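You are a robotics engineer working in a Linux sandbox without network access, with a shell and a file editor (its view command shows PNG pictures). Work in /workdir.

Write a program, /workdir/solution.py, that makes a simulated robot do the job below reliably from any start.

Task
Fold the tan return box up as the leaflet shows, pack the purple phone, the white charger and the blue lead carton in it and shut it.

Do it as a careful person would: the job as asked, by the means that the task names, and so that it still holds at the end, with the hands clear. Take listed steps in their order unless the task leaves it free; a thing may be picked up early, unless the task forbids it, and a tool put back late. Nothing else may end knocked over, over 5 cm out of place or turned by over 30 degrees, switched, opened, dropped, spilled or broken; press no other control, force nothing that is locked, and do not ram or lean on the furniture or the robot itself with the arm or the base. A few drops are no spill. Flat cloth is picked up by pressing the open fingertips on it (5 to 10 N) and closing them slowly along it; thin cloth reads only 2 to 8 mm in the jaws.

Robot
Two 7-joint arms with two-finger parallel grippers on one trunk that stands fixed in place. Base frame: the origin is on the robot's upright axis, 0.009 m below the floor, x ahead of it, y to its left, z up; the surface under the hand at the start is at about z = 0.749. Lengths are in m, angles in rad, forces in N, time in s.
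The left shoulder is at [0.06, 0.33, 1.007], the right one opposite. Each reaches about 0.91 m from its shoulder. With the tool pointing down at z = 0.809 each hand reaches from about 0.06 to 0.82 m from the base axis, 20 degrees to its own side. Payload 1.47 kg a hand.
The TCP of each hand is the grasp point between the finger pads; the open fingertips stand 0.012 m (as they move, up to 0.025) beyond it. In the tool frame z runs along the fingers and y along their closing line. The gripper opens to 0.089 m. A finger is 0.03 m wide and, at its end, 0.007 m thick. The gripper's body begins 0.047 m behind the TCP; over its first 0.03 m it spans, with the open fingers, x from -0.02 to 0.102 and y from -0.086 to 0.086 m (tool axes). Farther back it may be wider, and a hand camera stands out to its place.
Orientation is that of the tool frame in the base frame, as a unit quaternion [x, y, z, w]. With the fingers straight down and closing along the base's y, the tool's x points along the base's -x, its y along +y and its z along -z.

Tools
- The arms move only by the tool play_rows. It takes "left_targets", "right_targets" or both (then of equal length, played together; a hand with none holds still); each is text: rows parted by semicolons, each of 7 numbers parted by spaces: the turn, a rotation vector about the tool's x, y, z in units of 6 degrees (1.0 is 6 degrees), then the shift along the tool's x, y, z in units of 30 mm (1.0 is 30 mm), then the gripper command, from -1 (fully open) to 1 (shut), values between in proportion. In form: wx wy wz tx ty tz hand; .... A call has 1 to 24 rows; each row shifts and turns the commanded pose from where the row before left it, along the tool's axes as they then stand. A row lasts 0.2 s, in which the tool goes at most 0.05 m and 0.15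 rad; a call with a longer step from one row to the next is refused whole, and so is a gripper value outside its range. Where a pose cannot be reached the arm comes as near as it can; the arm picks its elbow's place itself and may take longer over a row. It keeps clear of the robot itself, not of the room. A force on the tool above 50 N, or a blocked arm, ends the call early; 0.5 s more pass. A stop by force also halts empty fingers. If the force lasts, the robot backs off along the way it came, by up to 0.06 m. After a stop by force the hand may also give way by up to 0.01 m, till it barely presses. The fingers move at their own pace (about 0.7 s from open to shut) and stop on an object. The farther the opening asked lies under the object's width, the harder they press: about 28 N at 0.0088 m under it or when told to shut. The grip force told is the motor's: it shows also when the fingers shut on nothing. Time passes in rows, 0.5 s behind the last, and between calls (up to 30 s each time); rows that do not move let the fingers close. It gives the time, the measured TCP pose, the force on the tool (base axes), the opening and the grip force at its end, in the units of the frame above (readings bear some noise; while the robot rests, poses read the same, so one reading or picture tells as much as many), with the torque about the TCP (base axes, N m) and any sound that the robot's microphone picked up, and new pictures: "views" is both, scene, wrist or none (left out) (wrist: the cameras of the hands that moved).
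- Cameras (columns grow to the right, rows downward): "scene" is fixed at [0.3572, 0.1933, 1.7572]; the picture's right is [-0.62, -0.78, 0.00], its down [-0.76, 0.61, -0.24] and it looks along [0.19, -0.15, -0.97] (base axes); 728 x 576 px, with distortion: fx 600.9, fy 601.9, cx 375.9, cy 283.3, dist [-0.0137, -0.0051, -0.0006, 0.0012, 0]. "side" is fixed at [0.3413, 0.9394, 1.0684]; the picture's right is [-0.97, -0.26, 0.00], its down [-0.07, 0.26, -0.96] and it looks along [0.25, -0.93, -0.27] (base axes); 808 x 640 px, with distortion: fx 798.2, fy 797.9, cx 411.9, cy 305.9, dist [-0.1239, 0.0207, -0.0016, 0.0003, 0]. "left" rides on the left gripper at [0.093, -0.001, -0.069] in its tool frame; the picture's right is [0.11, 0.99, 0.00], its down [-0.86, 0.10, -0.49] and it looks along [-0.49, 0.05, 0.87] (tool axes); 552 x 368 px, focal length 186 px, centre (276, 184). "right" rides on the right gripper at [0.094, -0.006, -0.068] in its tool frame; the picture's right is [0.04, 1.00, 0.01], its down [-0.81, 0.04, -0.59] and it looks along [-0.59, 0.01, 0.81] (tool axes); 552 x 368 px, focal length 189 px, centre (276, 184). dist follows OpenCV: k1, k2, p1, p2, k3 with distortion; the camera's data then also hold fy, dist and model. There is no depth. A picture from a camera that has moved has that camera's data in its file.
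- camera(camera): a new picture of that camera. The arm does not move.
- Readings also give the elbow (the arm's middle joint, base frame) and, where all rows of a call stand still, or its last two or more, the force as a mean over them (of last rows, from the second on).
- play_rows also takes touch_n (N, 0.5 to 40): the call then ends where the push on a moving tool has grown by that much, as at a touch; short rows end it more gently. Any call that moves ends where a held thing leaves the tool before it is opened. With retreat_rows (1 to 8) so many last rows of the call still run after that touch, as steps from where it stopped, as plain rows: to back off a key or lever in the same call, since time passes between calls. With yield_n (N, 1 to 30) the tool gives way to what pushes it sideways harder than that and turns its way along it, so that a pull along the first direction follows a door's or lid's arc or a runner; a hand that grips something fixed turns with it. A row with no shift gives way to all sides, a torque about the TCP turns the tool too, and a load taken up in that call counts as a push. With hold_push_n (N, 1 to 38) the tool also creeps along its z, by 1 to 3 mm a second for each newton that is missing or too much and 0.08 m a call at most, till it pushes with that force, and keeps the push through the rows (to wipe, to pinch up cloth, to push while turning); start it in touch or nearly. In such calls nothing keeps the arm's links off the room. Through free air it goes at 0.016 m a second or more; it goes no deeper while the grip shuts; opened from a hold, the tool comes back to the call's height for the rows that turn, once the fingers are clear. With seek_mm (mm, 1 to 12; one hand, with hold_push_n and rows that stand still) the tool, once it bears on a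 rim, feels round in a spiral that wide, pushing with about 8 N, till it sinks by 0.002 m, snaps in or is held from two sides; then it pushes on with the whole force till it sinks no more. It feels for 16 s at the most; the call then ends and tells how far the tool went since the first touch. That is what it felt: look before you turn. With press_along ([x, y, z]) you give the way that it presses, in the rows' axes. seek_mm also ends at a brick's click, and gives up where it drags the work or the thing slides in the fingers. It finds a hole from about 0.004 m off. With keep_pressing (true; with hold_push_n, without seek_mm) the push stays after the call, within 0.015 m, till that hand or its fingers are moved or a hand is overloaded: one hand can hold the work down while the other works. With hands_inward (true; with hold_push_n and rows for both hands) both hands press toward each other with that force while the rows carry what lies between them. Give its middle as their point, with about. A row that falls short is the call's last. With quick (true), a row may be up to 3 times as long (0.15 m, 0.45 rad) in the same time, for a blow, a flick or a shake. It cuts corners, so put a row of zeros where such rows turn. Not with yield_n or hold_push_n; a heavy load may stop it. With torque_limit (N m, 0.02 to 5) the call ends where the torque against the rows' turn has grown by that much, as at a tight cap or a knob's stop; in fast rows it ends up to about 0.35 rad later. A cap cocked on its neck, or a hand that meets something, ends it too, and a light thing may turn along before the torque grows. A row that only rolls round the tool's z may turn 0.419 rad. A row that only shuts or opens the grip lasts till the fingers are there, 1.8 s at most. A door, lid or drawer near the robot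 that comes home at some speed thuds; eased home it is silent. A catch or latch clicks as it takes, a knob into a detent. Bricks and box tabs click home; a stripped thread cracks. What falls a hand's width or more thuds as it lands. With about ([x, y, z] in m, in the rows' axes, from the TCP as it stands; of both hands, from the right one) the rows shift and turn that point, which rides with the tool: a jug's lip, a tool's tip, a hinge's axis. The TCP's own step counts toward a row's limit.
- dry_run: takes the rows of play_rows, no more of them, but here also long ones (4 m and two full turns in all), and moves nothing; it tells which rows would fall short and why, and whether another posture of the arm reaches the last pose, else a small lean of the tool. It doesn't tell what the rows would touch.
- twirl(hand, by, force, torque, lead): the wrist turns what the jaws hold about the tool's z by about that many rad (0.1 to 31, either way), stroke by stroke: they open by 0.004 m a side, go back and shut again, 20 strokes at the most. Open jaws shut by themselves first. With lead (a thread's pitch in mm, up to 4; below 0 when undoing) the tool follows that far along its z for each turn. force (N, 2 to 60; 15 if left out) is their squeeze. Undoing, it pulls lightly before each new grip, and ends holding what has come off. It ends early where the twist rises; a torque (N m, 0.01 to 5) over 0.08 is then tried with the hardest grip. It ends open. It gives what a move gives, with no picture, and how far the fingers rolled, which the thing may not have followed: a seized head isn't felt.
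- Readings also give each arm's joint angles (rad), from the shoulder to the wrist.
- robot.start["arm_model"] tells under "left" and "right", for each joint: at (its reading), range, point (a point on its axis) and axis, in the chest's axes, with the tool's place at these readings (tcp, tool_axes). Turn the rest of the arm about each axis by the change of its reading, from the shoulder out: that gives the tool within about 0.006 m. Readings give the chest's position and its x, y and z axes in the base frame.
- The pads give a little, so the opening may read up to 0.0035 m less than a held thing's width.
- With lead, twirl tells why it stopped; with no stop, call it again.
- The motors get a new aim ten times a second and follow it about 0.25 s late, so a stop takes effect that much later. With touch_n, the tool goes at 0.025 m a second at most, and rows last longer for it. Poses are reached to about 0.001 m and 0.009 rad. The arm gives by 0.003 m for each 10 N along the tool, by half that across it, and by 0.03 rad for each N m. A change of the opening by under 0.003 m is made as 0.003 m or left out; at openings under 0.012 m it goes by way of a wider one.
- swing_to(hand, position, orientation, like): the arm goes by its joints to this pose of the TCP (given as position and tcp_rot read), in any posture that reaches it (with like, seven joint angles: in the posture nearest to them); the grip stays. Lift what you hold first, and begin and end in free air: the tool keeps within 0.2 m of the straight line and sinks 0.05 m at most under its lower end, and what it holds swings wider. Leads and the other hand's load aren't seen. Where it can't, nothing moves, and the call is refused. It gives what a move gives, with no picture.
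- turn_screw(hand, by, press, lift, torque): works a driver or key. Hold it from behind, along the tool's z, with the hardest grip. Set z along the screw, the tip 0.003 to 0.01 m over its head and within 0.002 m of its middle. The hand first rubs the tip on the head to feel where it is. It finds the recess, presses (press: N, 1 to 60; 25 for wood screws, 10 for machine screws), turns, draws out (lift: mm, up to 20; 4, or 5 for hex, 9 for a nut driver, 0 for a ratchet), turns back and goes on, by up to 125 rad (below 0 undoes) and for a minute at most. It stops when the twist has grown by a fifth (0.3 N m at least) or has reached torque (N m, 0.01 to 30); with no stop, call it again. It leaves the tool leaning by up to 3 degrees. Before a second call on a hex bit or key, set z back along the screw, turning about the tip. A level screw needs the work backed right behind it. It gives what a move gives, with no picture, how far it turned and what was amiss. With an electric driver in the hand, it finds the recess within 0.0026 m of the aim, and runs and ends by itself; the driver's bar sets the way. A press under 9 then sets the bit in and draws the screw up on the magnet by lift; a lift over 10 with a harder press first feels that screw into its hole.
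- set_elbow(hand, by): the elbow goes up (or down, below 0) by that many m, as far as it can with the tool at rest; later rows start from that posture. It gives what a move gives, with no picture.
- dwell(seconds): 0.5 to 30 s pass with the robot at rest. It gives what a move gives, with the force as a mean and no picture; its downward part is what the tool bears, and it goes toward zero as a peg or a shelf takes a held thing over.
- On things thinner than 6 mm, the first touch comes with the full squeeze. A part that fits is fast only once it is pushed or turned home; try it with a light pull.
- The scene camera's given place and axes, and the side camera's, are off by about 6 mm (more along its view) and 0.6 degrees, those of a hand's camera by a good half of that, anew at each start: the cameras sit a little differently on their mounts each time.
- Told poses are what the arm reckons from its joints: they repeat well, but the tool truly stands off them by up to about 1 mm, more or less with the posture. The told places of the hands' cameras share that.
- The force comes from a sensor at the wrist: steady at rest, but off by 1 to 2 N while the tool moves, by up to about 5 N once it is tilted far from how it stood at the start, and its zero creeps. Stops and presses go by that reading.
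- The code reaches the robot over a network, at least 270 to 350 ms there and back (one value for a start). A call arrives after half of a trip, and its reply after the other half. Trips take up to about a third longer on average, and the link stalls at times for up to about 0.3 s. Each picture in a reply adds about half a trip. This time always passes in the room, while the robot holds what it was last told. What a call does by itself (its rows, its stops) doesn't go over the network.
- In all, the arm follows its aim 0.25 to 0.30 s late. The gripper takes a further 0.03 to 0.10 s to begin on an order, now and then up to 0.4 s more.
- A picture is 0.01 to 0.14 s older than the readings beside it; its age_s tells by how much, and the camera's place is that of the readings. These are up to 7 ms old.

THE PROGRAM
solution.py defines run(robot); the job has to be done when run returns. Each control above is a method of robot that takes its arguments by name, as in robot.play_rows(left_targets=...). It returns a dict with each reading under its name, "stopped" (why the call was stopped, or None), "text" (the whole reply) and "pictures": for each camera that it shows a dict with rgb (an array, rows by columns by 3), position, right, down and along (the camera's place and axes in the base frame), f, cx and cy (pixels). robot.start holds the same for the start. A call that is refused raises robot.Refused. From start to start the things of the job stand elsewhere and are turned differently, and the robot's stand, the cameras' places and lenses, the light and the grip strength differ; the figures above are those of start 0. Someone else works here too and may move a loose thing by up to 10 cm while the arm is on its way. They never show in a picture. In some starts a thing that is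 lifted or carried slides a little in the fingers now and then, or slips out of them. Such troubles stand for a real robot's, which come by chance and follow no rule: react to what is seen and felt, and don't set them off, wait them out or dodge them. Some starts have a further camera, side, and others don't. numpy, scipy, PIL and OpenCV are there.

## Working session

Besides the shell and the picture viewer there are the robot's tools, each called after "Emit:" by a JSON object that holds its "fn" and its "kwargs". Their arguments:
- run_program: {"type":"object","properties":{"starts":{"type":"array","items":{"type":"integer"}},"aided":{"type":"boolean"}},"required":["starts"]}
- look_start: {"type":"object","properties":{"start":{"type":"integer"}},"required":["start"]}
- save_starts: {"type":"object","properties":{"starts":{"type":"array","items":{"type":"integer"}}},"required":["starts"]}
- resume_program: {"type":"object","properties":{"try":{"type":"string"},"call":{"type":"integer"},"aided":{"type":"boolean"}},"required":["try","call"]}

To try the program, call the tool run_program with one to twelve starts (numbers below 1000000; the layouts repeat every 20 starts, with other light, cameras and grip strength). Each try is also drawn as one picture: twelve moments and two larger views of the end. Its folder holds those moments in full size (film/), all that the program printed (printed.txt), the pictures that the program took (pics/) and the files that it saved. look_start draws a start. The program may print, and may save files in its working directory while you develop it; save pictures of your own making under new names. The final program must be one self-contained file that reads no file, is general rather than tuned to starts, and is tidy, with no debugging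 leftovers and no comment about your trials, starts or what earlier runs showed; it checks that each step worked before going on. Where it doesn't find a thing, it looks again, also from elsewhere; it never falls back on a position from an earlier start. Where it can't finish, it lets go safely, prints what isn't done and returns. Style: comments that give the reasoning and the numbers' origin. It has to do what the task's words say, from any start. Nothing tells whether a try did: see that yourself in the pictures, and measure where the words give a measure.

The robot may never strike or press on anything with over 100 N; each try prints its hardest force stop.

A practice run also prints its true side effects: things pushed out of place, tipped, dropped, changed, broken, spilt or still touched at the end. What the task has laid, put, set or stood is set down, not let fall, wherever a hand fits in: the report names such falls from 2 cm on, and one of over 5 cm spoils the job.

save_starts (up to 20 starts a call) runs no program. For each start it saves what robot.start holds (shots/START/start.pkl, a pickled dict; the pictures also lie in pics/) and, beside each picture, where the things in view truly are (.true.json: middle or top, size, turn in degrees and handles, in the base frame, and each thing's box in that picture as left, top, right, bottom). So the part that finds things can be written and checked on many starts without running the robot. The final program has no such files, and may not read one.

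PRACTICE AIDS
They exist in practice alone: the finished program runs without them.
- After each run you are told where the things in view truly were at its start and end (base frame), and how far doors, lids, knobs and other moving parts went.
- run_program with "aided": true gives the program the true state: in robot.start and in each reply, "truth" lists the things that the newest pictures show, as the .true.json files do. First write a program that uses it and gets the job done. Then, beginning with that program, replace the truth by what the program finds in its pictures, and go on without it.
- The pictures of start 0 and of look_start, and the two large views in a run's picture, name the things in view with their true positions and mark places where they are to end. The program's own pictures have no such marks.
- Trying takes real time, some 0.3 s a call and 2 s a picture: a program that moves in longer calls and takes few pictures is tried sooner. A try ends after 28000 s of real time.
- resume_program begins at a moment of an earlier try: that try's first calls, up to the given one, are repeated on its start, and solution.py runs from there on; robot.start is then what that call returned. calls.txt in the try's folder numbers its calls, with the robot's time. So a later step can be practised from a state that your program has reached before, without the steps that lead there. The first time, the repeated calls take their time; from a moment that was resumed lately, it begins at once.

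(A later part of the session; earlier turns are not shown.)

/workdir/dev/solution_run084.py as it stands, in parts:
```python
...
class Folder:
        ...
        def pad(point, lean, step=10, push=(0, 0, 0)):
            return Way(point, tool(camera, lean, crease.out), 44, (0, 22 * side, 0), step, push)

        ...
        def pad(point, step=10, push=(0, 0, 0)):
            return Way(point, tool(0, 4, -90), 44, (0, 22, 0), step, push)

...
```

```bash
cd /workdir && ls runs/084_start304 && grep -n -i "stop" runs/084_start304/calls.txt | cut -c1-300 | head; sed -n 50,85p runs/084_start304/calls.txt | cut -c1-220; cat t; cat mk
```

```text
calls.txt
film
film.png
pics
printed.txt
solution.py
50 97.6 s play_rows
51 100.7 s play_rows
52 101.1 s camera
53 101.6 s camera
54 105.4 s play_rows
55 106.5 s play_rows
56 109.8 s play_rows
57 110.2 s camera
58 110.8 s camera
59 114.1 s play_rows
60 115.9 s play_rows
61 117.1 s play_rows
62 118.8 s play_rows
63 121.2 s play_rows
64 124.7 s play_rows
65 125.1 s camera
66 125.7 s camera
67 128.7 s play_rows
68 129.1 s camera
69 129.6 s camera
70 133.7 s play_rows
71 137.0 s play_rows
72 137.3 s camera
73 137.9 s camera
74 141.2 s play_rows
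75 143.2 s play_rows
76 144.8 s play_rows
77 146.7 s play_rows
78 147.9 s play_rows
79 149.5 s play_rows
80 151.2 s play_rows
81 152.3 s play_rows
82 154.0 s play_rows
83 156.7 s play_rows
84 159.9 s play_rows
85 161.8 s dwell
#!/usr/bin/env python3
"t run from to : trace lines (compact), only moving hand unless -a"
import sys,glob,re
a=sys.argv; d=sorted(glob.glob('/workdir/runs/*/'))[-1] if a[1]=='-' else glob.glob('/workdir/runs/%03d_start%s/'%(int(a[1].split('.')[0]),(a[1].split('.')+['*'])[1]))[0]; n=0; on=False
for l in open(d+'trace.txt'):
    m=re.match(r'\[(\d+)\]',l); n=int(m[1]) if m else n
    if a[2].isdigit(): on=int(a[2])<=n<=int(a[3])
    elif l.startswith('====='): on=bool(re.search(a[2],l))
    if on:
        l=re.sub(r'<\S+','',l.rstrip()); l=re.sub(r' \d+s ',' ',l,count=1)
        if '-a' not in a and 'wait' not in l: l=re.sub(r' [lr]:\S+ \S+ \S+','',l)
        print(l[:210])
#!/usr/bin/env python3
"mk [driver|final] [run stage]"
import sys,glob,pickle
a=sys.argv; src=''.join(open(f).read() for f in sorted(glob.glob('/workdir/src/[1-8]_*.py')))
if a[1]!='final':
    st,base,frm=None,0,None
    if len(a)>2:
        d=glob.glob('/workdir/runs/%03d_start%s/'%(int(a[2].split('.')[0]),(a[2].split('.')+['*'])[1]))[0]; f=open(d+'states.pkl','rb'); frm=a[3]
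        while st is None:
            name,n,s=pickle.load(f)
            if frm in name: st,base=s,n
        print('resume',d.split('/')[-2],'call',base)
    src+=f'\nSTATE={st!r}\nBASE={base}\nFROM={(a[4] if len(a)>4 else frm)!r}\n'+open('/workdir/src/9_dev.py').read()+open(f'/workdir/src/{a[1]}.py').read()
open('/workdir/solution.py','w').write(src); compile(src,'solution.py','exec')
```

```bash
cd /workdir && ./mk e1 && cat src/e1.py && cat src/9_dev.py | head -90
```

```text
_att=Packer.attempt
def att(self,words,step):
    for k in range(4):
        try:
            if k: self.recover()
            step(); return True
        except Trouble as t: print(f'Trying to {words}: {t}.')
    return False
Packer.attempt=att
# ======================================================== dev
import pickle, sys, time, io
np.set_printoptions(precision=1,suppress=True,linewidth=200)
class Spy:
    def __init__(s,robot):
        s.r=robot; s.Refused=robot.Refused; s.T={}; s.k=0; s.n=BASE; s.pics=[]; s.f=open('trace.txt','w'); s.start=dict(robot.start); s.take(robot.start); s.job=None
    def take(s,o):
        s.k+=1
        for t in o.get('truth',[]) or []: s.T[t['name'].replace('tan return box ','').replace('tan return ','').replace('lid wing','wing').replace('lid flap','flap')]=dict(t,k=s.k)
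    def where(s):
        f=sys._getframe(); o=[]
        while f:
            if f.f_code.co_name not in('where','call','play','move','move_both','run','w','line','<lambda>','set_grip','view','<listcomp>','attempt','logged','work') and f.f_code.co_filename==Spy.where.__code__.co_filename: o.append(f.f_code.co_name)
            f=f.f_back
        return '<'.join(o[:3])
    def __getattr__(s,name):
        def w(**kw):
            o=getattr(s.r,name)(**kw); s.n+=1; s.take(o); j=s.job
            if j is None: return o
            if name=='camera':
                c=kw['camera']; p=dict(o['pictures'][c]); p['rgb']=cv2.imencode('.png',p['rgb'])[1]; a=j.arms
                pickle.dump(dict(n=s.n,cam=c,pic=p,T=dict(s.T),k=s.k,where=s.where(),frame=(*a.frame.origin,a.frame.yaw),angles=dict(j.angles),doubts=j.doubts,mounts=j.mounts,cast=j.casts[c],poses={h:(*a.pose(h),a.gap(h)) for h in HANDS},board=j.board),open('views.pkl','ab'))
            else: j.arms.reading=o; s.line(name,o,kw)
            return o
        return w
    def line(s,name,o,kw):
        a=s.job.arms; ab=lambda n:''.join(w[0] for w in n.split()).upper() if n!='lid' else 'LID'; f=lambda v:','.join('%.1f'%x for x in v)
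        extra=[l for l in o['text'].split('\n') if not re.match(r'(time_s|left_|right_|chest|(left|right) joints allow|stops so far)',l)]
        b=s.T.get('box')
        print(f'[{s.n}] {o["time_s"]:.0f}s {s.where()}',*[f'{h[0].upper() if h+"_targets" in kw else h[0]}:{f(a.tip(h))} F{f(a.force(h))} g{a.gap(h):.1f}/{a.grip_force(h):.0f}' for h in HANDS],'|',
          ' '.join(f'{ab(n)}={t["now"]:.0f}' for n,t in sorted(s.T.items()) if 'now' in t and t['k']==s.k and abs(t['now']-s.__dict__.setdefault('last',{}).get(n,0))>1.5),'| box '+f(a.frame.from_base(vec(*b['centre'])*1000)[:2])+' %.0f'%(b['yaw']-a.frame.yaw) if b and b['k']==s.k else '',*[e[:150] for e in extra],file=s.f,flush=True)
        for n,t in s.T.items():
            if 'now' in t and t['k']==s.k and abs(t['now']-s.last.get(n,0))>1.5: s.last[n]=t['now']
        pickle.dump((s.n,{k:v for k,v in o.items() if k not in('pictures','text')}),open('log.pkl','ab'))
def true_frame(T,z,k=None):
    b=T['box']; P=[(0,0)]; Q=[b['centre'][:2]]
    for n,q in (('back wall',(0,74.1)),('front wall',(0,-74.1)),('left side',(-94,0)),('right side',(94,0)),('lid',(0,112.1)),('flap',(0,249.9))):
        if n in T and T[n]['k']>=b['k']-1 and abs(T[n]['pivot'][2]-b['centre'][2])<.002: P.append(q); Q.append(T[n]['pivot'][:2])
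    P=np.array(P)@[1,1j]; Q=np.array(Q)@[1000,1000j]; y=b['yaw']
    if len(P)>1: y+=np.clip(wrap(np.degrees(np.angle(((Q-Q.mean())*np.conj(P-P.mean())).sum()))-y),-.5,.5)
    c=Q.mean()-P.mean()*np.exp(1j*np.radians(y)); return Frame(c.real,c.imag,z,y)
class Pk(pickle.Pickler):
    def persistent_id(s,o): return o.__name__ if o is Frame or o is Thing or o is Way or o is Grasp or o is Prism else None
class Un(pickle.Unpickler):
    def persistent_load(s,n): return globals()[n]
def pack_state(j):
    b=io.BytesIO(); Pk(b).dump(({k:v for k,v in j.__dict__.items() if k not in('robot','arms')},{k:v for k,v in j.arms.__dict__.items() if k not in('robot','reading')})); return b.getvalue()
def dev_job(robot,cls):
    spy=Spy(robot)
    if STATE:
        d,a=Un(io.BytesIO(STATE)).load(); spy.start=dict(spy.dwell(seconds=.5),pictures={},arm_model=None); j=cls(spy)
        j.__dict__.update(d); j.arms.__dict__.update(a)
    else: j=cls(spy)
    if STATE and j.edge is None: j.edge=j.place.moved(-110)
    spy.job=j; return spy,j
def mark(spy,j,name):
    pickle.dump((name,spy.n,pack_state(j)),open('states.pkl','ab')); print('=====',name,file=spy.f)
AB=lambda n:''.join(w[0] for w in n.split()).upper() if n!='lid' else 'LID'
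class Watched(Packer):
    def look(s,*a,**k):
        try: super().look(*a,**k)
        finally:
            T=s.robot.T; f=s.arms.frame; t=true_frame(T,f.origin[2]) if 'box' in T else f
            print('   look',*(['err',t.from_base(f.origin)[:2],'%.2f'%(f.yaw-t.yaw)] if 'box' in T else [f.origin,'%.1f'%f.yaw]),*['%s=%.0f(%s)'%(AB(n),s.angles.get(n,0),T.get(n,{}).get('now','')) for c in s.doubts for n in c[0]],file=s.robot.f,flush=True)
    def find(s,name):
        t,o=super().find(name); T=[x for n,x in s.robot.T.items() if name in n]
        print('   found',name,s.arms.frame.from_base(t.middle),'yaw %.0f tilt %.0f'%(azimuth(t.axes[:,0])-s.arms.frame.yaw,np.degrees(np.arccos(min(1,t.axes[2,2])))),t.size,*[f"err{t.middle-1000*vec(*x['centre'])} {sorted(round(1000*q) for q in x['size'])}" for x in T],file=s.robot.f,flush=True); return t,o
    def plan_grasp(s,*a):
        t0=time.process_time(); g=super().plan_grasp(*a); c,l=s.arms.split(RIGHT,g.axes)
        print('   grasp',g.point,'cam %.0f'%c,l[:2],'w %.1f gap %.1f'%(g.width,g.gap),g.shift,'%.1fs'%(time.process_time()-t0),file=s.robot.f,flush=True); return g
    def attempt(s,words,step):
        global FROM
        if FROM and FROM not in words: return True
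        FROM=None; mark(s.robot,s,words)
        if UPTO and UPTO in words: raise SystemExit
        def logged():
            try: step()
            except Trouble as t:
                print('!!!!! TROUBLE',t,file=s.robot.f,flush=True); print('  at call',s.robot.n); raise
        return super().attempt(words,logged)
UPTO=None
def run(robot):
    spy,j=dev_job(robot,Watched)
    try: j.work()
    except SystemExit: pass
    print('time',j.arms.reading['time_s'],'calls',spy.n)
```

Emit:
{"fn": "run_program", "kwargs": {"starts": [304,308,307], "aided": true}}

```text
start 304: the program ran to its end; ended at 956 s after 417 calls; force stops 0; side effects: none; picture: runs/085_start304/film.png
truly, at the start (base frame, m): tan return box middle [0.631, 0.17, 0.735], turned 11.0 degrees; purple phone middle [0.646, -0.148, 0.766], turned 151.0 degrees; tan return box inside top [0.631, 0.172, 0.736], turned 11.0 degrees; white charger middle [0.725, -0.114, 0.751], turned 61.0 degrees; blue lead carton middle [0.799, -0.127, 0.748], turned 89.0 degrees; tan return box left back ear middle [0.503, 0.24, 0.735], turned to 0.0 degrees (shut 90.0, open 0.0); tan return box left lid wing middle [0.495, 0.331, 0.735], turned to 0.0 degrees (shut 90.0, open 0.0); tan return box left side middle [0.52, 0.149, 0.735], turned to 0.0 degrees (shut 90.0, open 0.0); tan return box back wall middle [0.614, 0.262, 0.735], turned to -0.0 degrees (shut 90.0, open 0.0); tan return box left front ear middle [0.537, 0.056, 0.735], turned to 0.0 degrees (shut 90.0, open 0.0); tan return box lid middle [0.597, 0.348, 0.735], turned to 0.0 degrees (shut 90.0, open 0.0); tan return box lid flap middle [0.582, 0.43, 0.735], turned to 0.0 degrees (shut 90.0, open 0.0); red job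 board middle [0.719, -0.139, 0.745], turned 109.0 degrees; tan return box front wall middle [0.648, 0.078, 0.735], turned to -0.0 degrees (shut 90.0, open 0.0)
truly, at the end (base frame, m): tan return box middle [0.639, 0.077, 0.735], turned 9.0 degrees; purple phone middle [0.646, 0.04, 0.74], turned 99.0 degrees; tan return box inside top [0.639, 0.079, 0.736], turned 9.0 degrees; white charger middle [0.68, 0.118, 0.748], turned 9.0 degrees; blue lead carton middle [0.602, 0.111, 0.745], turned 10.0 degrees; tan return box wall top middle [0.651, 0.007, 0.773], turned to 89.2 degrees (shut 90.0, open 0.0); tan return box front wall middle [0.651, 0.004, 0.754], turned to 89.2 degrees (shut 90.0, open 0.0); tan return box lid flap middle [0.649, 0.015, 0.759], turned to 86.2 degrees (shut 90.0, open 0.0); tan return box inner wall middle [0.65, 0.011, 0.754], turned to 89.7 degrees (shut 90.0, open 0.0); tan return box left front ear middle [0.581, -0.004, 0.754], turned to 89.5 degrees (shut 90.0, open 0.0); tan return box right front ear middle [0.721, 0.019, 0.754], turned to 89.5 degrees (shut 90.0, open 0.0); red job board middle [0.719, -0.139, 0.745], turned 109.0 degrees; tan return box lid middle [0.638, 0.084, 0.773], turned to 92.8 degrees (shut 90.0, open 0.0); tan return box left lid wing middle [0.552, 0.068, 0.759], turned to 98.5 degrees (shut 90.0, open 0.0); tan return box left side middle [0.546, 0.062, 0.754], turned to 89.1 degrees (shut 90.0, open 0.0); tan return box right lid wing middle [0.726, 0.096, 0.759], turned to 95.7 degrees (shut 90.0, open 0.0)
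truly, parts that move: tan return box left back ear turns from 90 (shut) to 0 (open) degrees: 0 at the start, -74.1 to 145 on the way, 89.2 at the end; tan return box left lid wing turns from 90 (shut) to 0 (open) degrees: 0 at the start, 0 to 169.6 on the way, 98.5 at the end; tan return box left side turns from 90 (shut) to 0 (open) degrees: 0 at the start, 0 to 159.2 on the way, 89.1 at the end; tan return box back wall turns from 90 (shut) to 0 (open) degrees: -0 at the start, -0.1 to 90.7 on the way, 86.6 at the end; tan return box left front ear turns from 90 (shut) to 0 (open) degrees: 0 at the start, -74.1 to 148.8 on the way, 89.5 at the end; tan return box lid turns from 90 (shut) to 0 (open) degrees: 0 at the start, -0.7 to 92.9 on the way, 92.8 at the end; tan return box lid flap turns from 90 (shut) to 0 (open) degrees: 0 at the start, -16.7 to 101.1 on the way, 86.2 at the end; tan return box front wall turns from 90 (shut) to 0 (open) degrees: -0 at the start, -0 to 90.8 on the way, 89.2 at the end
The box is folded, packed and shut.
time 954.8 calls 417

start 308: the program ran to its end; ended at 956 s after 431 calls; force stops 0; side effects: none; picture: runs/085_start308/film.png
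truly, at the start (base frame, m): tan return box middle [0.51, 0.053, 0.732], turned 29.0 degrees; purple phone middle [0.328, -0.187, 0.764], turned 171.0 degrees; tan return box inside top [0.509, 0.055, 0.734], turned 29.0 degrees; white charger middle [0.385, -0.241, 0.747], turned 22.0 degrees; blue lead carton middle [0.451, -0.296, 0.746], turned 113.0 degrees; red job board middle [0.41, -0.241, 0.743], turned 44.0 degrees; tan return box left back ear middle [0.367, 0.08, 0.732], turned to 0.0 degrees (shut 90.0, open 0.0); tan return box left side middle [0.411, -0.001, 0.732], turned to 0.0 degrees (shut 90.0, open 0.0); tan return box back wall middle [0.466, 0.135, 0.732], turned to -0.0 degrees (shut 90.0, open 0.0); tan return box left lid wing middle [0.331, 0.165, 0.732], turned to 0.0 degrees (shut 90.0, open 0.0); tan return box left front ear middle [0.456, -0.084, 0.732], turned to 0.0 degrees (shut 90.0, open 0.0); tan return box lid middle [0.423, 0.212, 0.732], turned to 0.0 degrees (shut 90.0, open 0.0); tan return box front wall middle [0.555, -0.029, 0.732], turned to -0.0 degrees (shut 90.0, open 0.0); tan return box wall top middle [0.566, -0.049, 0.732], turned to 0.0 degrees (shut 90.0, open 0.0); tan return box inner wall middle [0.576, -0.068, 0.732], turned to 0.0 degrees (shut 90.0, open 0.0); tan return box right back ear middle [0.565, 0.188, 0.732], turned to 0.0 degrees (shut 90.0, open 0.0)
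truly, at the end (base frame, m): tan return box middle [0.458, 0.04, 0.732], turned -7.0 degrees; purple phone middle [0.454, 0.007, 0.738], turned 83.0 degrees; tan return box inside top [0.458, 0.042, 0.734], turned -7.0 degrees; white charger middle [0.507, 0.07, 0.744], turned -7.0 degrees; blue lead carton middle [0.428, 0.083, 0.743], turned 173.0 degrees; tan return box wall top middle [0.449, -0.03, 0.77], turned to 87.9 degrees (shut 90.0, open 0.0); tan return box front wall middle [0.448, -0.034, 0.751], turned to 89.2 degrees (shut 90.0, open 0.0); tan return box lid flap middle [0.45, -0.022, 0.756], turned to 85.9 degrees (shut 90.0, open 0.0); tan return box inner wall middle [0.449, -0.027, 0.752], turned to 91.1 degrees (shut 90.0, open 0.0); tan return box right front ear middle [0.519, -0.039, 0.751], turned to 89.5 degrees (shut 90.0, open 0.0); tan return box left front ear middle [0.379, -0.022, 0.751], turned to 89.5 degrees (shut 90.0, open 0.0); tan return box lid middle [0.459, 0.047, 0.771], turned to 93.1 degrees (shut 90.0, open 0.0); red job board middle [0.41, -0.241, 0.743], turned 44.0 degrees; tan return box right lid wing middle [0.546, 0.034, 0.756], turned to 92.5 degrees (shut 90.0, open 0.0); tan return box left lid wing middle [0.371, 0.056, 0.756], turned to 95.5 degrees (shut 90.0, open 0.0); tan return box right side middle [0.551, 0.028, 0.751], turned to 89.3 degrees (shut 90.0, open 0.0)
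truly, parts that move: tan return box left back ear turns from 90 (shut) to 0 (open) degrees: 0 at the start, -74.9 to 148.5 on the way, 89.2 at the end; tan return box left side turns from 90 (shut) to 0 (open) degrees: 0 at the start, 0 to 159.5 on the way, 89.4 at the end; tan return box back wall turns from 90 (shut) to 0 (open) degrees: -0 at the start, -0.1 to 90.7 on the way, 86.6 at the end; tan return box left lid wing turns from 90 (shut) to 0 (open) degrees: 0 at the start, 0 to 165.3 on the way, 95.5 at the end; tan return box left front ear turns from 90 (shut) to 0 (open) degrees: 0 at the start, -75 to 150.7 on the way, 89.5 at the end; tan return box lid turns from 90 (shut) to 0 (open) degrees: 0 at the start, -0.8 to 93.1 on the way, 93.1 at the end; tan return box front wall turns from 90 (shut) to 0 (open) degrees: -0 at the start, -0 to 90.8 on the way, 89.2 at the end; tan return box wall top turns from 90 (shut) to 0 (open) degrees: 0 at the start, 0 to 98.4 on the way, 87.9 at the end
  at call 370
Trying to pack the carton: stopped in row 3 (right hand): the held thing left the tool; the commanded pose is now the measured one.
The box is folded, packed and shut.
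time 955.2 calls 431

start 307: the program ran to its end; ended at 969 s after 432 calls; force stops 0; side effects: none; picture: runs/085_start307/film.png
truly, at the start (base frame, m): tan return box middle [0.518, -0.188, 0.743], turned -29.0 degrees; purple phone middle [0.437, -0.523, 0.778], turned 128.0 degrees; tan return box inside top [0.519, -0.186, 0.744], turned -29.0 degrees; white charger middle [0.489, -0.562, 0.759], turned 23.0 degrees; blue lead carton middle [0.589, -0.597, 0.757], turned 48.0 degrees; red job board middle [0.52, -0.561, 0.755], turned 75.0 degrees; tan return box left back ear middle [0.465, -0.052, 0.743], turned to 0.0 degrees (shut 90.0, open 0.0); tan return box inner wall middle [0.451, -0.308, 0.743], turned to 0.0 degrees (shut 90.0, open 0.0); tan return box left lid wing middle [0.517, 0.023, 0.743], turned to 0.0 degrees (shut 90.0, open 0.0); tan return box wall top middle [0.461, -0.289, 0.743], turned to 0.0 degrees (shut 90.0, open 0.0); tan return box left side middle [0.419, -0.133, 0.743], turned to 0.0 degrees (shut 90.0, open 0.0); tan return box back wall middle [0.564, -0.107, 0.743], turned to -0.0 degrees (shut 90.0, open 0.0); tan return box lid middle [0.607, -0.03, 0.743], turned to 0.0 degrees (shut 90.0, open 0.0); tan return box front wall middle [0.472, -0.269, 0.743], turned to -0.0 degrees (shut 90.0, open 0.0); tan return box right front ear middle [0.57, -0.325, 0.743], turned to 0.0 degrees (shut 90.0, open 0.0); tan return box lid flap middle [0.647, 0.043, 0.743], turned to 0.0 degrees (shut 90.0, open 0.0)
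truly, at the end (base frame, m): tan return box middle [0.516, -0.006, 0.743], turned -13.0 degrees; purple phone middle [0.509, -0.038, 0.749], turned 76.0 degrees; tan return box inside top [0.516, -0.004, 0.744], turned -13.0 degrees; white charger middle [0.568, 0.019, 0.755], turned -13.0 degrees; blue lead carton middle [0.496, 0.04, 0.753], turned -13.0 degrees; tan return box wall top middle [0.499, -0.075, 0.781], turned to 86.3 degrees (shut 90.0, open 0.0); tan return box front wall middle [0.499, -0.078, 0.762], turned to 89.2 degrees (shut 90.0, open 0.0); tan return box lid flap middle [0.501, -0.067, 0.768], turned to 86.4 degrees (shut 90.0, open 0.0); tan return box inner wall middle [0.5, -0.071, 0.763], turned to 92.6 degrees (shut 90.0, open 0.0); tan return box left front ear middle [0.43, -0.059, 0.762], turned to 89.5 degrees (shut 90.0, open 0.0); tan return box right front ear middle [0.569, -0.091, 0.762], turned to 89.4 degrees (shut 90.0, open 0.0); tan return box lid middle [0.517, 0.001, 0.782], turned to 92.4 degrees (shut 90.0, open 0.0); tan return box left lid wing middle [0.431, 0.019, 0.768], turned to 94.1 degrees (shut 90.0, open 0.0); tan return box right lid wing middle [0.602, -0.021, 0.768], turned to 99.5 degrees (shut 90.0, open 0.0); tan return box left side middle [0.424, 0.016, 0.762], turned to 88.8 degrees (shut 90.0, open 0.0); tan return box right side middle [0.608, -0.027, 0.762], turned to 88.8 degrees (shut 90.0, open 0.0)
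truly, parts that move: tan return box left back ear turns from 90 (shut) to 0 (open) degrees: 0 at the start, -73.6 to 144.7 on the way, 89.2 at the end; tan return box inner wall turns from 90 (shut) to 0 (open) degrees: 0 at the start, 0 to 107.4 on the way, 92.6 at the end; tan return box left lid wing turns from 90 (shut) to 0 (open) degrees: 0 at the start, -0.1 to 162 on the way, 94.1 at the end; tan return box wall top turns from 90 (shut) to 0 (open) degrees: 0 at the start, -0.1 to 98.3 on the way, 86.3 at the end; tan return box left side turns from 90 (shut) to 0 (open) degrees: 0 at the start, 0 to 159.1 on the way, 88.8 at the end; tan return box back wall turns from 90 (shut) to 0 (open) degrees: -0 at the start, -0.1 to 90.7 on the way, 86.6 at the end; tan return box lid turns from 90 (shut) to 0 (open) degrees: 0 at the start, -0.7 to 92.5 on the way, 92.4 at the end; tan return box front wall turns from 90 (shut) to 0 (open) degrees: -0 at the start, -0 to 90.7 on the way, 89.2 at the end
  at call 332
Trying to pack the charger: stopped in row 7 (right hand): the held thing left the tool; the commanded pose is now the measured one.
The box is folded, packed and shut.
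time 967.8 calls 432
```

```bash
cd /workdir && cat > solution.py <<'E'
import numpy as np
def run(robot):
    for o in (robot.start, robot.dwell(seconds=.5)):
        for h in ('left','right'):
            print(h, np.round(np.array(o[h+'_position'])*1000,1), o[h+'_wrist_force'], o[h+'_finger_gap'], o[h+'_gripper_force'], o[h+'_joint angles'])
    T=robot.camera(camera='left').get('truth',[])
    print([(t['name'][15:],t.get('now'),t['centre'],t.get('yaw')) for t in T if t['name'].endswith(('box','side','flap'))])
E
sed -n 66,135p runs/084_start308/calls.txt | awk '{printf "%s:%s:%s ", $1,$2,substr($4,1,3)}'; echo; ./t 85.304 'right side up' | head -24
```

```text
66:128.6:pla 67:129.9:pla 68:131.6:pla 69:132.7:pla 70:134.3:pla 71:135.9:pla 72:137.8:pla 73:141.1:pla 74:142.9:dwe 75:146.0:pla 76:149.7:pla 77:152.6:dwe 78:155.5:pla 79:157.8:pla 80:158.2:cam 81:158.7:cam 82:160.8:pla 83:161.1:cam 84:161.7:cam 85:164.8:pla 86:166.8:pla 87:167.9:pla 88:169.0:pla 89:170.9:pla 90:172.0:pla 91:173.7:pla 92:174.8:pla 93:175.9:pla 94:177.4:pla 95:179.3:pla 96:183.4:pla 97:185.3:dwe 98:188.3:pla 99:190.4:pla 100:192.8:pla 101:196.2:pla 102:196.5:cam 103:197.1:cam 104:200.0:pla 105:200.3:cam 106:200.9:cam 107:205.0:pla 108:208.5:pla 109:208.9:cam 110:209.4:cam 111:212.6:pla 112:214.1:pla 113:215.2:pla 114:216.2:pla 115:218.2:pla 116:219.3:pla 117:220.9:pla 118:222.0:pla 119:223.7:pla 120:225.2:pla 121:227.1:pla 122:230.5:pla 123:232.3:dwe 124:235.4:pla 125:237.5:pla 126:239.8:pla 127:243.1:pla 128:243.5:cam 129:244.0:cam 130:246.9:pla 131:247.3:cam 132:247.8:cam 133:251.9:pla 134:255.4:pla 135:255.8:cam 
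===== fold the right side up
[51] hold L:-20.3,270.2,169.9 F-0.0,-0.1,-0.3 g29.6/0 R:-0.5,-40.6,88.0 F0.8,0.2,-0.5 g0.0/23 |  | box 0.5,-0.6 0
   look err [-0.   0.4] -0.03
[54] hold R:-0.0,-40.4,4.0 F-1.5,-1.9,24.8 g0.0/22 |  | box 0.5,-0.7 0
[55] hold R:-0.0,-40.4,4.0 F-3.4,-2.9,28.2 g0.0/23 |  | box 0.5,-0.7 0
[56] hover L:95.3,30.1,99.8 F-0.5,-0.0,0.1 g80.3/0 |  | box 0.5,-0.7 0
   look err [0.1 0.6] -0.12 RS=0(0.0)
[59] pinch L:93.8,30.3,1.4 F0.4,-0.5,9.4 g86.1/4 |  | box 0.1,-0.6 0
[60] pinch L:96.7,30.3,1.3 F0.4,1.2,16.3 g69.9/11 |  | box 0.1,-0.6 0
[61] pinch L:97.9,30.1,1.6 F12.3,-2.9,15.8 g66.4/15 |  | box 0.1,-0.6 0
[62] pinch L:97.1,30.4,6.0 F11.1,-1.5,15.3 g66.8/15 | RS=14 | box 0.1,-0.6 0
[63] pinch L:96.8,30.5,8.0 F11.8,-2.1,14.6 g65.7/14 | RS=19 | box 0.1,-0.6 0
[64] pinch L:96.0,30.5,9.1 F10.4,-1.5,15.3 g65.3/14 | RS=24 | box 0.1,-0.6 0
[65] pinch L:95.6,30.6,10.7 F11.1,-0.9,15.1 g64.0/13 | RS=28 | box -0.9,-0.5 0
[66] pinch L:95.0,30.6,11.5 F11.7,-1.8,14.8 g63.6/12 | RS=31 | box -0.9,-0.5 0
[67] pinch L:94.4,29.9,11.9 F-0.1,-0.1,-0.3 g84.0/0 | RS=8 | box -0.9,-0.5 0
[68] bend L:114.5,29.3,4.0 F-0.1,-0.4,-0.2 g43.9/0 |  | box -0.9,-0.5 0
[69] bend L:56.8,29.5,28.9 F3.1,0.3,2.6 g44.9/2 | RS=118 | box -0.9,-0.5 0
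[70] wait l:56.4,29.5,28.8 F2.9,0.4,2.9 g44.9/2 r:-0.6,-40.0,4.1 F-3.0,-2.6,27.7 g0.0/23 |  | box -0.7,0.5 0
[71] bend L:97.8,30.2,73.8 F-0.1,-0.3,0.2 g43.9/0 | RS=64 | box -0.7,0.5 0
[72] overbend L:73.4,29.6,18.7 F6.6,0.6,20.4 g0.0/22 | RBE=-20 RFE=-20 RS=144 | box -0.7,0.5 0
[73] wait l:69.9,29.9,12.1 F4.8,-0.3,14.5 g0.0/23 r:-0.5,-39.9,4.1 F-2.9,-2.4,27.6 g0.0/22 | RBE=-75 RFE=-75 RS=160 | box -0.7,0.5 0
[74] overbend L:109.7,30.6,73.1 F0.0,0.0,0.0 g0.0/22 | RBE=-37 RFE=-37 RS=88 | box -0.7,0.5 0
[75] hover L:0.7,59.6,99.4 F0.2,0.1,-0.1 g0.0/22 |  | box -0.7,0.5 0
```

Emit:
{"fn": "resume_program", "kwargs": {"try": "084_start304", "call": 54, "aided": true}}

```text
start 304: the program crashed; ended at 107 s after 2 calls; force stops 0; side effects: return box is still touched; picture: runs/086_start304/film.png
truly, at the start (base frame, m): tan return box middle [0.631, 0.17, 0.735], turned 11.0 degrees; purple phone middle [0.646, -0.148, 0.766], turned 151.0 degrees; tan return box inside top [0.631, 0.172, 0.736], turned 11.0 degrees; white charger middle [0.725, -0.114, 0.751], turned 61.0 degrees; blue lead carton middle [0.799, -0.127, 0.748], turned 89.0 degrees; tan return box left back ear middle [0.503, 0.24, 0.735], turned to 0.0 degrees (shut 90.0, open 0.0); tan return box left lid wing middle [0.495, 0.331, 0.735], turned to 0.0 degrees (shut 90.0, open 0.0); tan return box left side middle [0.52, 0.149, 0.735], turned to 0.0 degrees (shut 90.0, open 0.0); tan return box back wall middle [0.614, 0.262, 0.735], turned to -0.0 degrees (shut 90.0, open 0.0); tan return box left front ear middle [0.537, 0.056, 0.735], turned to 0.0 degrees (shut 90.0, open 0.0); tan return box lid middle [0.597, 0.348, 0.735], turned to 0.0 degrees (shut 90.0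, open 0.0); tan return box lid flap middle [0.582, 0.43, 0.735], turned to 0.0 degrees (shut 90.0, open 0.0); red job board middle [0.719, -0.139, 0.745], turned 109.0 degrees; tan return box front wall middle [0.648, 0.078, 0.735], turned to -0.0 degrees (shut 90.0, open 0.0)
truly, at the end (base frame, m): tan return box middle [0.59, 0.152, 0.735], turned 10.0 degrees; purple phone middle [0.646, -0.148, 0.766], turned 151.0 degrees; tan return box inside top [0.59, 0.154, 0.736], turned 10.0 degrees; white charger middle [0.725, -0.114, 0.751], turned 61.0 degrees; blue lead carton middle [0.799, -0.127, 0.748], turned 89.0 degrees; tan return box front wall middle [0.606, 0.06, 0.735], turned to 0.0 degrees (shut 90.0, open 0.0); tan return box wall top middle [0.61, 0.038, 0.735], turned to -0.0 degrees (shut 90.0, open 0.0); tan return box inner wall middle [0.614, 0.016, 0.735], turned to 0.0 degrees (shut 90.0, open 0.0); tan return box left front ear middle [0.495, 0.04, 0.735], turned to 0.0 degrees (shut 90.0, open 0.0); tan return box right front ear middle [0.718, 0.079, 0.735], turned to 0.0 degrees (shut 90.0, open 0.0); tan return box left side middle [0.479, 0.133, 0.735], turned to 0.0 degrees (shut 90.0, open 0.0); tan return box right side middle [0.702, 0.171, 0.735], turned to 0.0 degrees (shut 90.0, open 0.0); tan return box back wall middle [0.574, 0.244, 0.735], turned to -0.0 degrees (shut 90.0, open 0.0); tan return box left back ear middle [0.463, 0.224, 0.735], turned to 0.0 degrees (shut 90.0, open 0.0); tan return box right back ear middle [0.685, 0.263, 0.735], turned to 0.0 degrees (shut 90.0, open 0.0); tan return box lid flap middle [0.545, 0.413, 0.735], turned to 0.0 degrees (shut 90.0, open 0.0)
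truly, parts that move: tan return box left back ear turns from 90 (shut) to 0 (open) degrees: 0 at the start, 0 to 0 on the way, 0 at the end; tan return box left lid wing turns from 90 (shut) to 0 (open) degrees: 0 at the start, 0 to 0 on the way, 0 at the end; tan return box left side turns from 90 (shut) to 0 (open) degrees: 0 at the start, 0 to 0 on the way, 0 at the end; tan return box back wall turns from 90 (shut) to 0 (open) degrees: -0 at the start, -0 to -0 on the way, -0 at the end; tan return box left front ear turns from 90 (shut) to 0 (open) degrees: 0 at the start, 0 to 0 on the way, 0 at the end; tan return box lid turns from 90 (shut) to 0 (open) degrees: 0 at the start, 0 to 0 on the way, 0 at the end; tan return box lid flap turns from 90 (shut) to 0 (open) degrees: 0 at the start, 0 to 0 on the way, 0 at the end; tan return box front wall turns from 90 (shut) to 0 (open) degrees: -0 at the start, -0 to -0 on the way, 0 at the end
left [522.7 415.3 927.7] [-0.3, -0.2, 0.3] 0.0296 0.1 [-0.183, 0.049, 0.0, 2.1, 0.003, 0.995, -0.017]
right [599.4  97.7 756.9] [-1.8, -2.2, 27.4] 0.0 20.4 [0.26, 0.953, 0.387, 1.431, 0.438, 0.658, -0.042]
left [522.7 415.3 927.7] [-0.4, -0.1, 0.1] 0.0296 0.1 [-0.183, 0.051, 0.0, 2.1, 0.003, 0.995, -0.017]
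right [599.4  97.7 756.9] [-1.5, -2.2, 27.6] 0.0 21.2 [0.26, 0.953, 0.389, 1.431, 0.438, 0.658, -0.042]
Traceback (most recent call last):
  File "solution.py", line 7, in run
    print([(t['name'][15:],t.get('now'),t['centre'],t.get('yaw')) for t in T if t['name'].endswith(('box','side','flap'))])
                                        ~^^^^^^^^^^
KeyError: 'centre'
```

```bash
cd /workdir && cat > solution.py <<'E'
import numpy as np
def run(robot):
    print(robot.start['stopped'])
    for o in (robot.start, robot.dwell(seconds=.5)):
        for h in ('left','right'):
            print(h, np.round(np.array(o[h+'_position'])*1000,1), o[h+'_wrist_force'], o[h+'_wrist_torque'], o[h+'_finger_gap'], o[h+'_gripper_force'], o[h+'_joint angles'])
    for c in ('scene','left','right'): robot.camera(camera=c)
E
cp solution.py dev/probe.py
```

```text
(no output)
```

Emit:
{"fn": "resume_program", "kwargs": {"try": "084_start304", "call": 60}}

```text
start 304: the program ran to its end; ended at 119 s after 4 calls; force stops 0; side effects: return box is still touched; return box right side is still touched; picture: runs/087_start304/film.png
truly, at the start (base frame, m): tan return box middle [0.631, 0.17, 0.735], turned 11.0 degrees; purple phone middle [0.646, -0.148, 0.766], turned 151.0 degrees; tan return box inside top [0.631, 0.172, 0.736], turned 11.0 degrees; white charger middle [0.725, -0.114, 0.751], turned 61.0 degrees; blue lead carton middle [0.799, -0.127, 0.748], turned 89.0 degrees; tan return box left back ear middle [0.503, 0.24, 0.735], turned to 0.0 degrees (shut 90.0, open 0.0); tan return box left lid wing middle [0.495, 0.331, 0.735], turned to 0.0 degrees (shut 90.0, open 0.0); tan return box left side middle [0.52, 0.149, 0.735], turned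 to 0.0 degrees (shut 90.0, open 0.0); tan return box back wall middle [0.614, 0.262, 0.735], turned to -0.0 degrees (shut 90.0, open 0.0); tan return box left front ear middle [0.537, 0.056, 0.735], turned to 0.0 degrees (shut 90.0, open 0.0); tan return box lid middle [0.597, 0.348, 0.735], turned to 0.0 degrees (shut 90.0, open 0.0); tan return box lid flap middle [0.582, 0.43, 0.735], turned to 0.0 degrees (shut 90.0, open 0.0); red job board middle [0.719, -0.139, 0.745], turned 109.0 degrees; tan return box front wall middle [0.648, 0.078, 0.735], turned to -0.0 degrees (shut 90.0, open 0.0)
truly, at the end (base frame, m): tan return box middle [0.59, 0.152, 0.735], turned 10.0 degrees; purple phone middle [0.646, -0.148, 0.766], turned 151.0 degrees; tan return box inside top [0.59, 0.154, 0.736], turned 10.0 degrees; white charger middle [0.725, -0.114, 0.751], turned 61.0 degrees; blue lead carton middle [0.799, -0.127, 0.748], turned 89.0 degrees; tan return box right side middle [0.702, 0.172, 0.735], turned to -0.0 degrees (shut 90.0, open 0.0); tan return box front wall middle [0.606, 0.06, 0.735], turned to 0.0 degrees (shut 90.0, open 0.0); tan return box wall top middle [0.61, 0.038, 0.735], turned to -0.0 degrees (shut 90.0, open 0.0); tan return box right back ear middle [0.686, 0.263, 0.735], turned to 0.0 degrees (shut 90.0, open 0.0); tan return box inner wall middle [0.614, 0.017, 0.735], turned to 0.0 degrees (shut 90.0, open 0.0); tan return box back wall middle [0.574, 0.244, 0.735], turned to 0.0 degrees (shut 90.0, open 0.0); tan return box left front ear middle [0.495, 0.04, 0.735], turned to 0.0 degrees (shut 90.0, open 0.0); tan return box right front ear middle [0.718, 0.079, 0.735], turned to 0.0 degrees (shut 90.0, open 0.0); tan return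 box left side middle [0.479, 0.133, 0.735], turned to 0.0 degrees (shut 90.0, open 0.0); tan return box right lid wing middle [0.661, 0.351, 0.735], turned to 0.0 degrees (shut 90.0, open 0.0); tan return box lid middle [0.559, 0.331, 0.735], turned to -0.0 degrees (shut 90.0, open 0.0)
truly, parts that move: tan return box left back ear turns from 90 (shut) to 0 (open) degrees: 0 at the start, 0 to 0 on the way, 0 at the end; tan return box left lid wing turns from 90 (shut) to 0 (open) degrees: 0 at the start, 0 to 0 on the way, 0 at the end; tan return box left side turns from 90 (shut) to 0 (open) degrees: 0 at the start, 0 to 0 on the way, 0 at the end; tan return box back wall turns from 90 (shut) to 0 (open) degrees: -0 at the start, -0 to -0 on the way, 0 at the end; tan return box left front ear turns from 90 (shut) to 0 (open) degrees: 0 at the start, 0 to 0 on the way, 0 at the end; tan return box lid turns from 90 (shut) to 0 (open) degrees: 0 at the start, 0 to 0 on the way, -0 at the end; tan return box lid flap turns from 90 (shut) to 0 (open) degrees: 0 at the start, 0 to 0 on the way, 0 at the end; tan return box front wall turns from 90 (shut) to 0 (open) degrees: -0 at the start, -0 to -0 on the way, 0 at the end
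None
left [680.7 198.3 753. ] [1.3, 0.9, 14.9] [-0.1, 0.07, 0.0] 0.0699 10.1 [0.248, 0.85, -0.058, 1.415, 0.07, 0.911, 1.908]
right [599.6  98.  757. ] [-1.8, -2.3, 28.4] [0.05, 0.23, 0.12] 0.0 20.6 [0.264, 0.955, 0.384, 1.426, 0.435, 0.663, -0.035]
left [680.7 198.3 753. ] [1.4, 0.8, 14.9] [-0.11, 0.07, -0.01] 0.0699 9.9 [0.248, 0.85, -0.058, 1.415, 0.07, 0.911, 1.908]
right [599.6  98.  757. ] [-2.0, -2.3, 28.5] [0.04, 0.2, 0.11] 0.0 20.7 [0.264, 0.955, 0.384, 1.426, 0.435, 0.663, -0.035]
```

Emit:
{"fn": "resume_program", "kwargs": {"try": "084_start304", "call": 61}}

```text
start 304: the program ran to its end; ended at 120 s after 4 calls; force stops 1, the hardest at 50 N; side effects: return box is still touched; return box right side is still touched; picture: runs/088_start304/film.png
truly, at the start (base frame, m): tan return box middle [0.631, 0.17, 0.735], turned 11.0 degrees; purple phone middle [0.646, -0.148, 0.766], turned 151.0 degrees; tan return box inside top [0.631, 0.172, 0.736], turned 11.0 degrees; white charger middle [0.725, -0.114, 0.751], turned 61.0 degrees; blue lead carton middle [0.799, -0.127, 0.748], turned 89.0 degrees; tan return box left back ear middle [0.503, 0.24, 0.735], turned to 0.0 degrees (shut 90.0, open 0.0); tan return box left lid wing middle [0.495, 0.331, 0.735], turned to 0.0 degrees (shut 90.0, open 0.0); tan return box left side middle [0.52, 0.149, 0.735], turned to 0.0 degrees (shut 90.0, open 0.0); tan return box back wall middle [0.614, 0.262, 0.735], turned to -0.0 degrees (shut 90.0, open 0.0); tan return box left front ear middle [0.537, 0.056, 0.735], turned to 0.0 degrees (shut 90.0, open 0.0); tan return box lid middle [0.597, 0.348, 0.735], turned to 0.0 degrees (shut 90.0, open 0.0); tan return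 box lid flap middle [0.582, 0.43, 0.735], turned to 0.0 degrees (shut 90.0, open 0.0); red job board middle [0.719, -0.139, 0.745], turned 109.0 degrees; tan return box front wall middle [0.648, 0.078, 0.735], turned to -0.0 degrees (shut 90.0, open 0.0)
truly, at the end (base frame, m): tan return box middle [0.589, 0.151, 0.735], turned 10.0 degrees; purple phone middle [0.646, -0.148, 0.766], turned 151.0 degrees; tan return box inside top [0.588, 0.153, 0.736], turned 10.0 degrees; white charger middle [0.725, -0.114, 0.751], turned 61.0 degrees; blue lead carton middle [0.799, -0.127, 0.748], turned 89.0 degrees; tan return box right side middle [0.7, 0.172, 0.735], turned to 0.4 degrees (shut 90.0, open 0.0); tan return box front wall middle [0.606, 0.06, 0.735], turned to 0.2 degrees (shut 90.0, open 0.0); tan return box wall top middle [0.61, 0.038, 0.735], turned to -0.0 degrees (shut 90.0, open 0.0); tan return box right back ear middle [0.683, 0.263, 0.735], turned to 0.0 degrees (shut 90.0, open 0.0); tan return box inner wall middle [0.614, 0.016, 0.735], turned to 0.0 degrees (shut 90.0, open 0.0); tan return box right front ear middle [0.717, 0.079, 0.735], turned to 0.0 degrees (shut 90.0, open 0.0); tan return box back wall middle [0.572, 0.243, 0.735], turned to -0.0 degrees (shut 90.0, open 0.0); tan return box left front ear middle [0.495, 0.038, 0.735], turned to 0.0 degrees (shut 90.0, open 0.0); tan return box left side middle [0.477, 0.131, 0.735], turned to 0.0 degrees (shut 90.0, open 0.0); tan return box right lid wing middle [0.657, 0.351, 0.735], turned to 0.0 degrees (shut 90.0, open 0.0); tan return box lid middle [0.556, 0.33, 0.735], turned to 0.0 degrees (shut 90.0, open 0.0)
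truly, parts that move: tan return box left back ear turns from 90 (shut) to 0 (open) degrees: 0 at the start, 0 to 0 on the way, 0 at the end; tan return box left lid wing turns from 90 (shut) to 0 (open) degrees: 0 at the start, 0 to 0 on the way, 0 at the end; tan return box left side turns from 90 (shut) to 0 (open) degrees: 0 at the start, 0 to 0 on the way, 0 at the end; tan return box back wall turns from 90 (shut) to 0 (open) degrees: -0 at the start, -0 to -0 on the way, -0 at the end; tan return box left front ear turns from 90 (shut) to 0 (open) degrees: 0 at the start, 0 to 0 on the way, 0 at the end; tan return box lid turns from 90 (shut) to 0 (open) degrees: 0 at the start, 0 to 0 on the way, 0 at the end; tan return box lid flap turns from 90 (shut) to 0 (open) degrees: 0 at the start, 0 to 0 on the way, 0 at the end; tan return box front wall turns from 90 (shut) to 0 (open) degrees: -0 at the start, -0 to 0.2 on the way, 0.2 at the end
stopped in row 1 (right hand): the force on the tool passed its limit at 50 N (the readings are from after the stop); the commanded pose is now the measured one
left [682.9 199.6 755. ] [0.1, 1.1, 2.8] [-0.01, 0.09, 0.0] 0.0624 1.2 [0.246, 0.852, -0.059, 1.405, 0.073, 0.922, 1.906]
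right [599.4  98.2 758.4] [-0.7, -0.6, 2.1] [-0.04, 0.13, 0.06] 0.0 0.1 [0.26, 0.949, 0.389, 1.429, 0.438, 0.663, -0.038]
left [682.9 199.6 755. ] [-0.1, 1.2, 2.8] [-0.02, 0.07, -0.01] 0.0624 1.1 [0.246, 0.852, -0.059, 1.405, 0.073, 0.92, 1.906]
right [599.9  98.3 758. ] [-0.7, -0.6, 2.2] [0.01, 0.18, 0.1] 0.0 0.0 [0.262, 0.953, 0.386, 1.426, 0.436, 0.665, -0.037]
```

```bash
cd /workdir && ls runs/087_start304/pics && python - <<'E'
import glob,cv2,numpy as np
fs=sorted(glob.glob('/workdir/runs/087_start304/pics/*.png'))
im=[cv2.imread(f) for f in fs[-3:]]
h=max(i.shape[0] for i in im)
sc=cv2.resize(im[0][150:500,150:550],None,fx=2.1,fy=2.1,interpolation=cv2.INTER_CUBIC)[:736]
sc=np.pad(sc,((0,736-sc.shape[0]),(0,0),(0,0)))
cv2.imwrite('/workdir/dev/a.png',np.hstack([sc,np.vstack(im[1:])]))
E
```

```text
082_scene.json
082_scene.png
083_left.json
083_left.png
084_right.json
084_right.png
```

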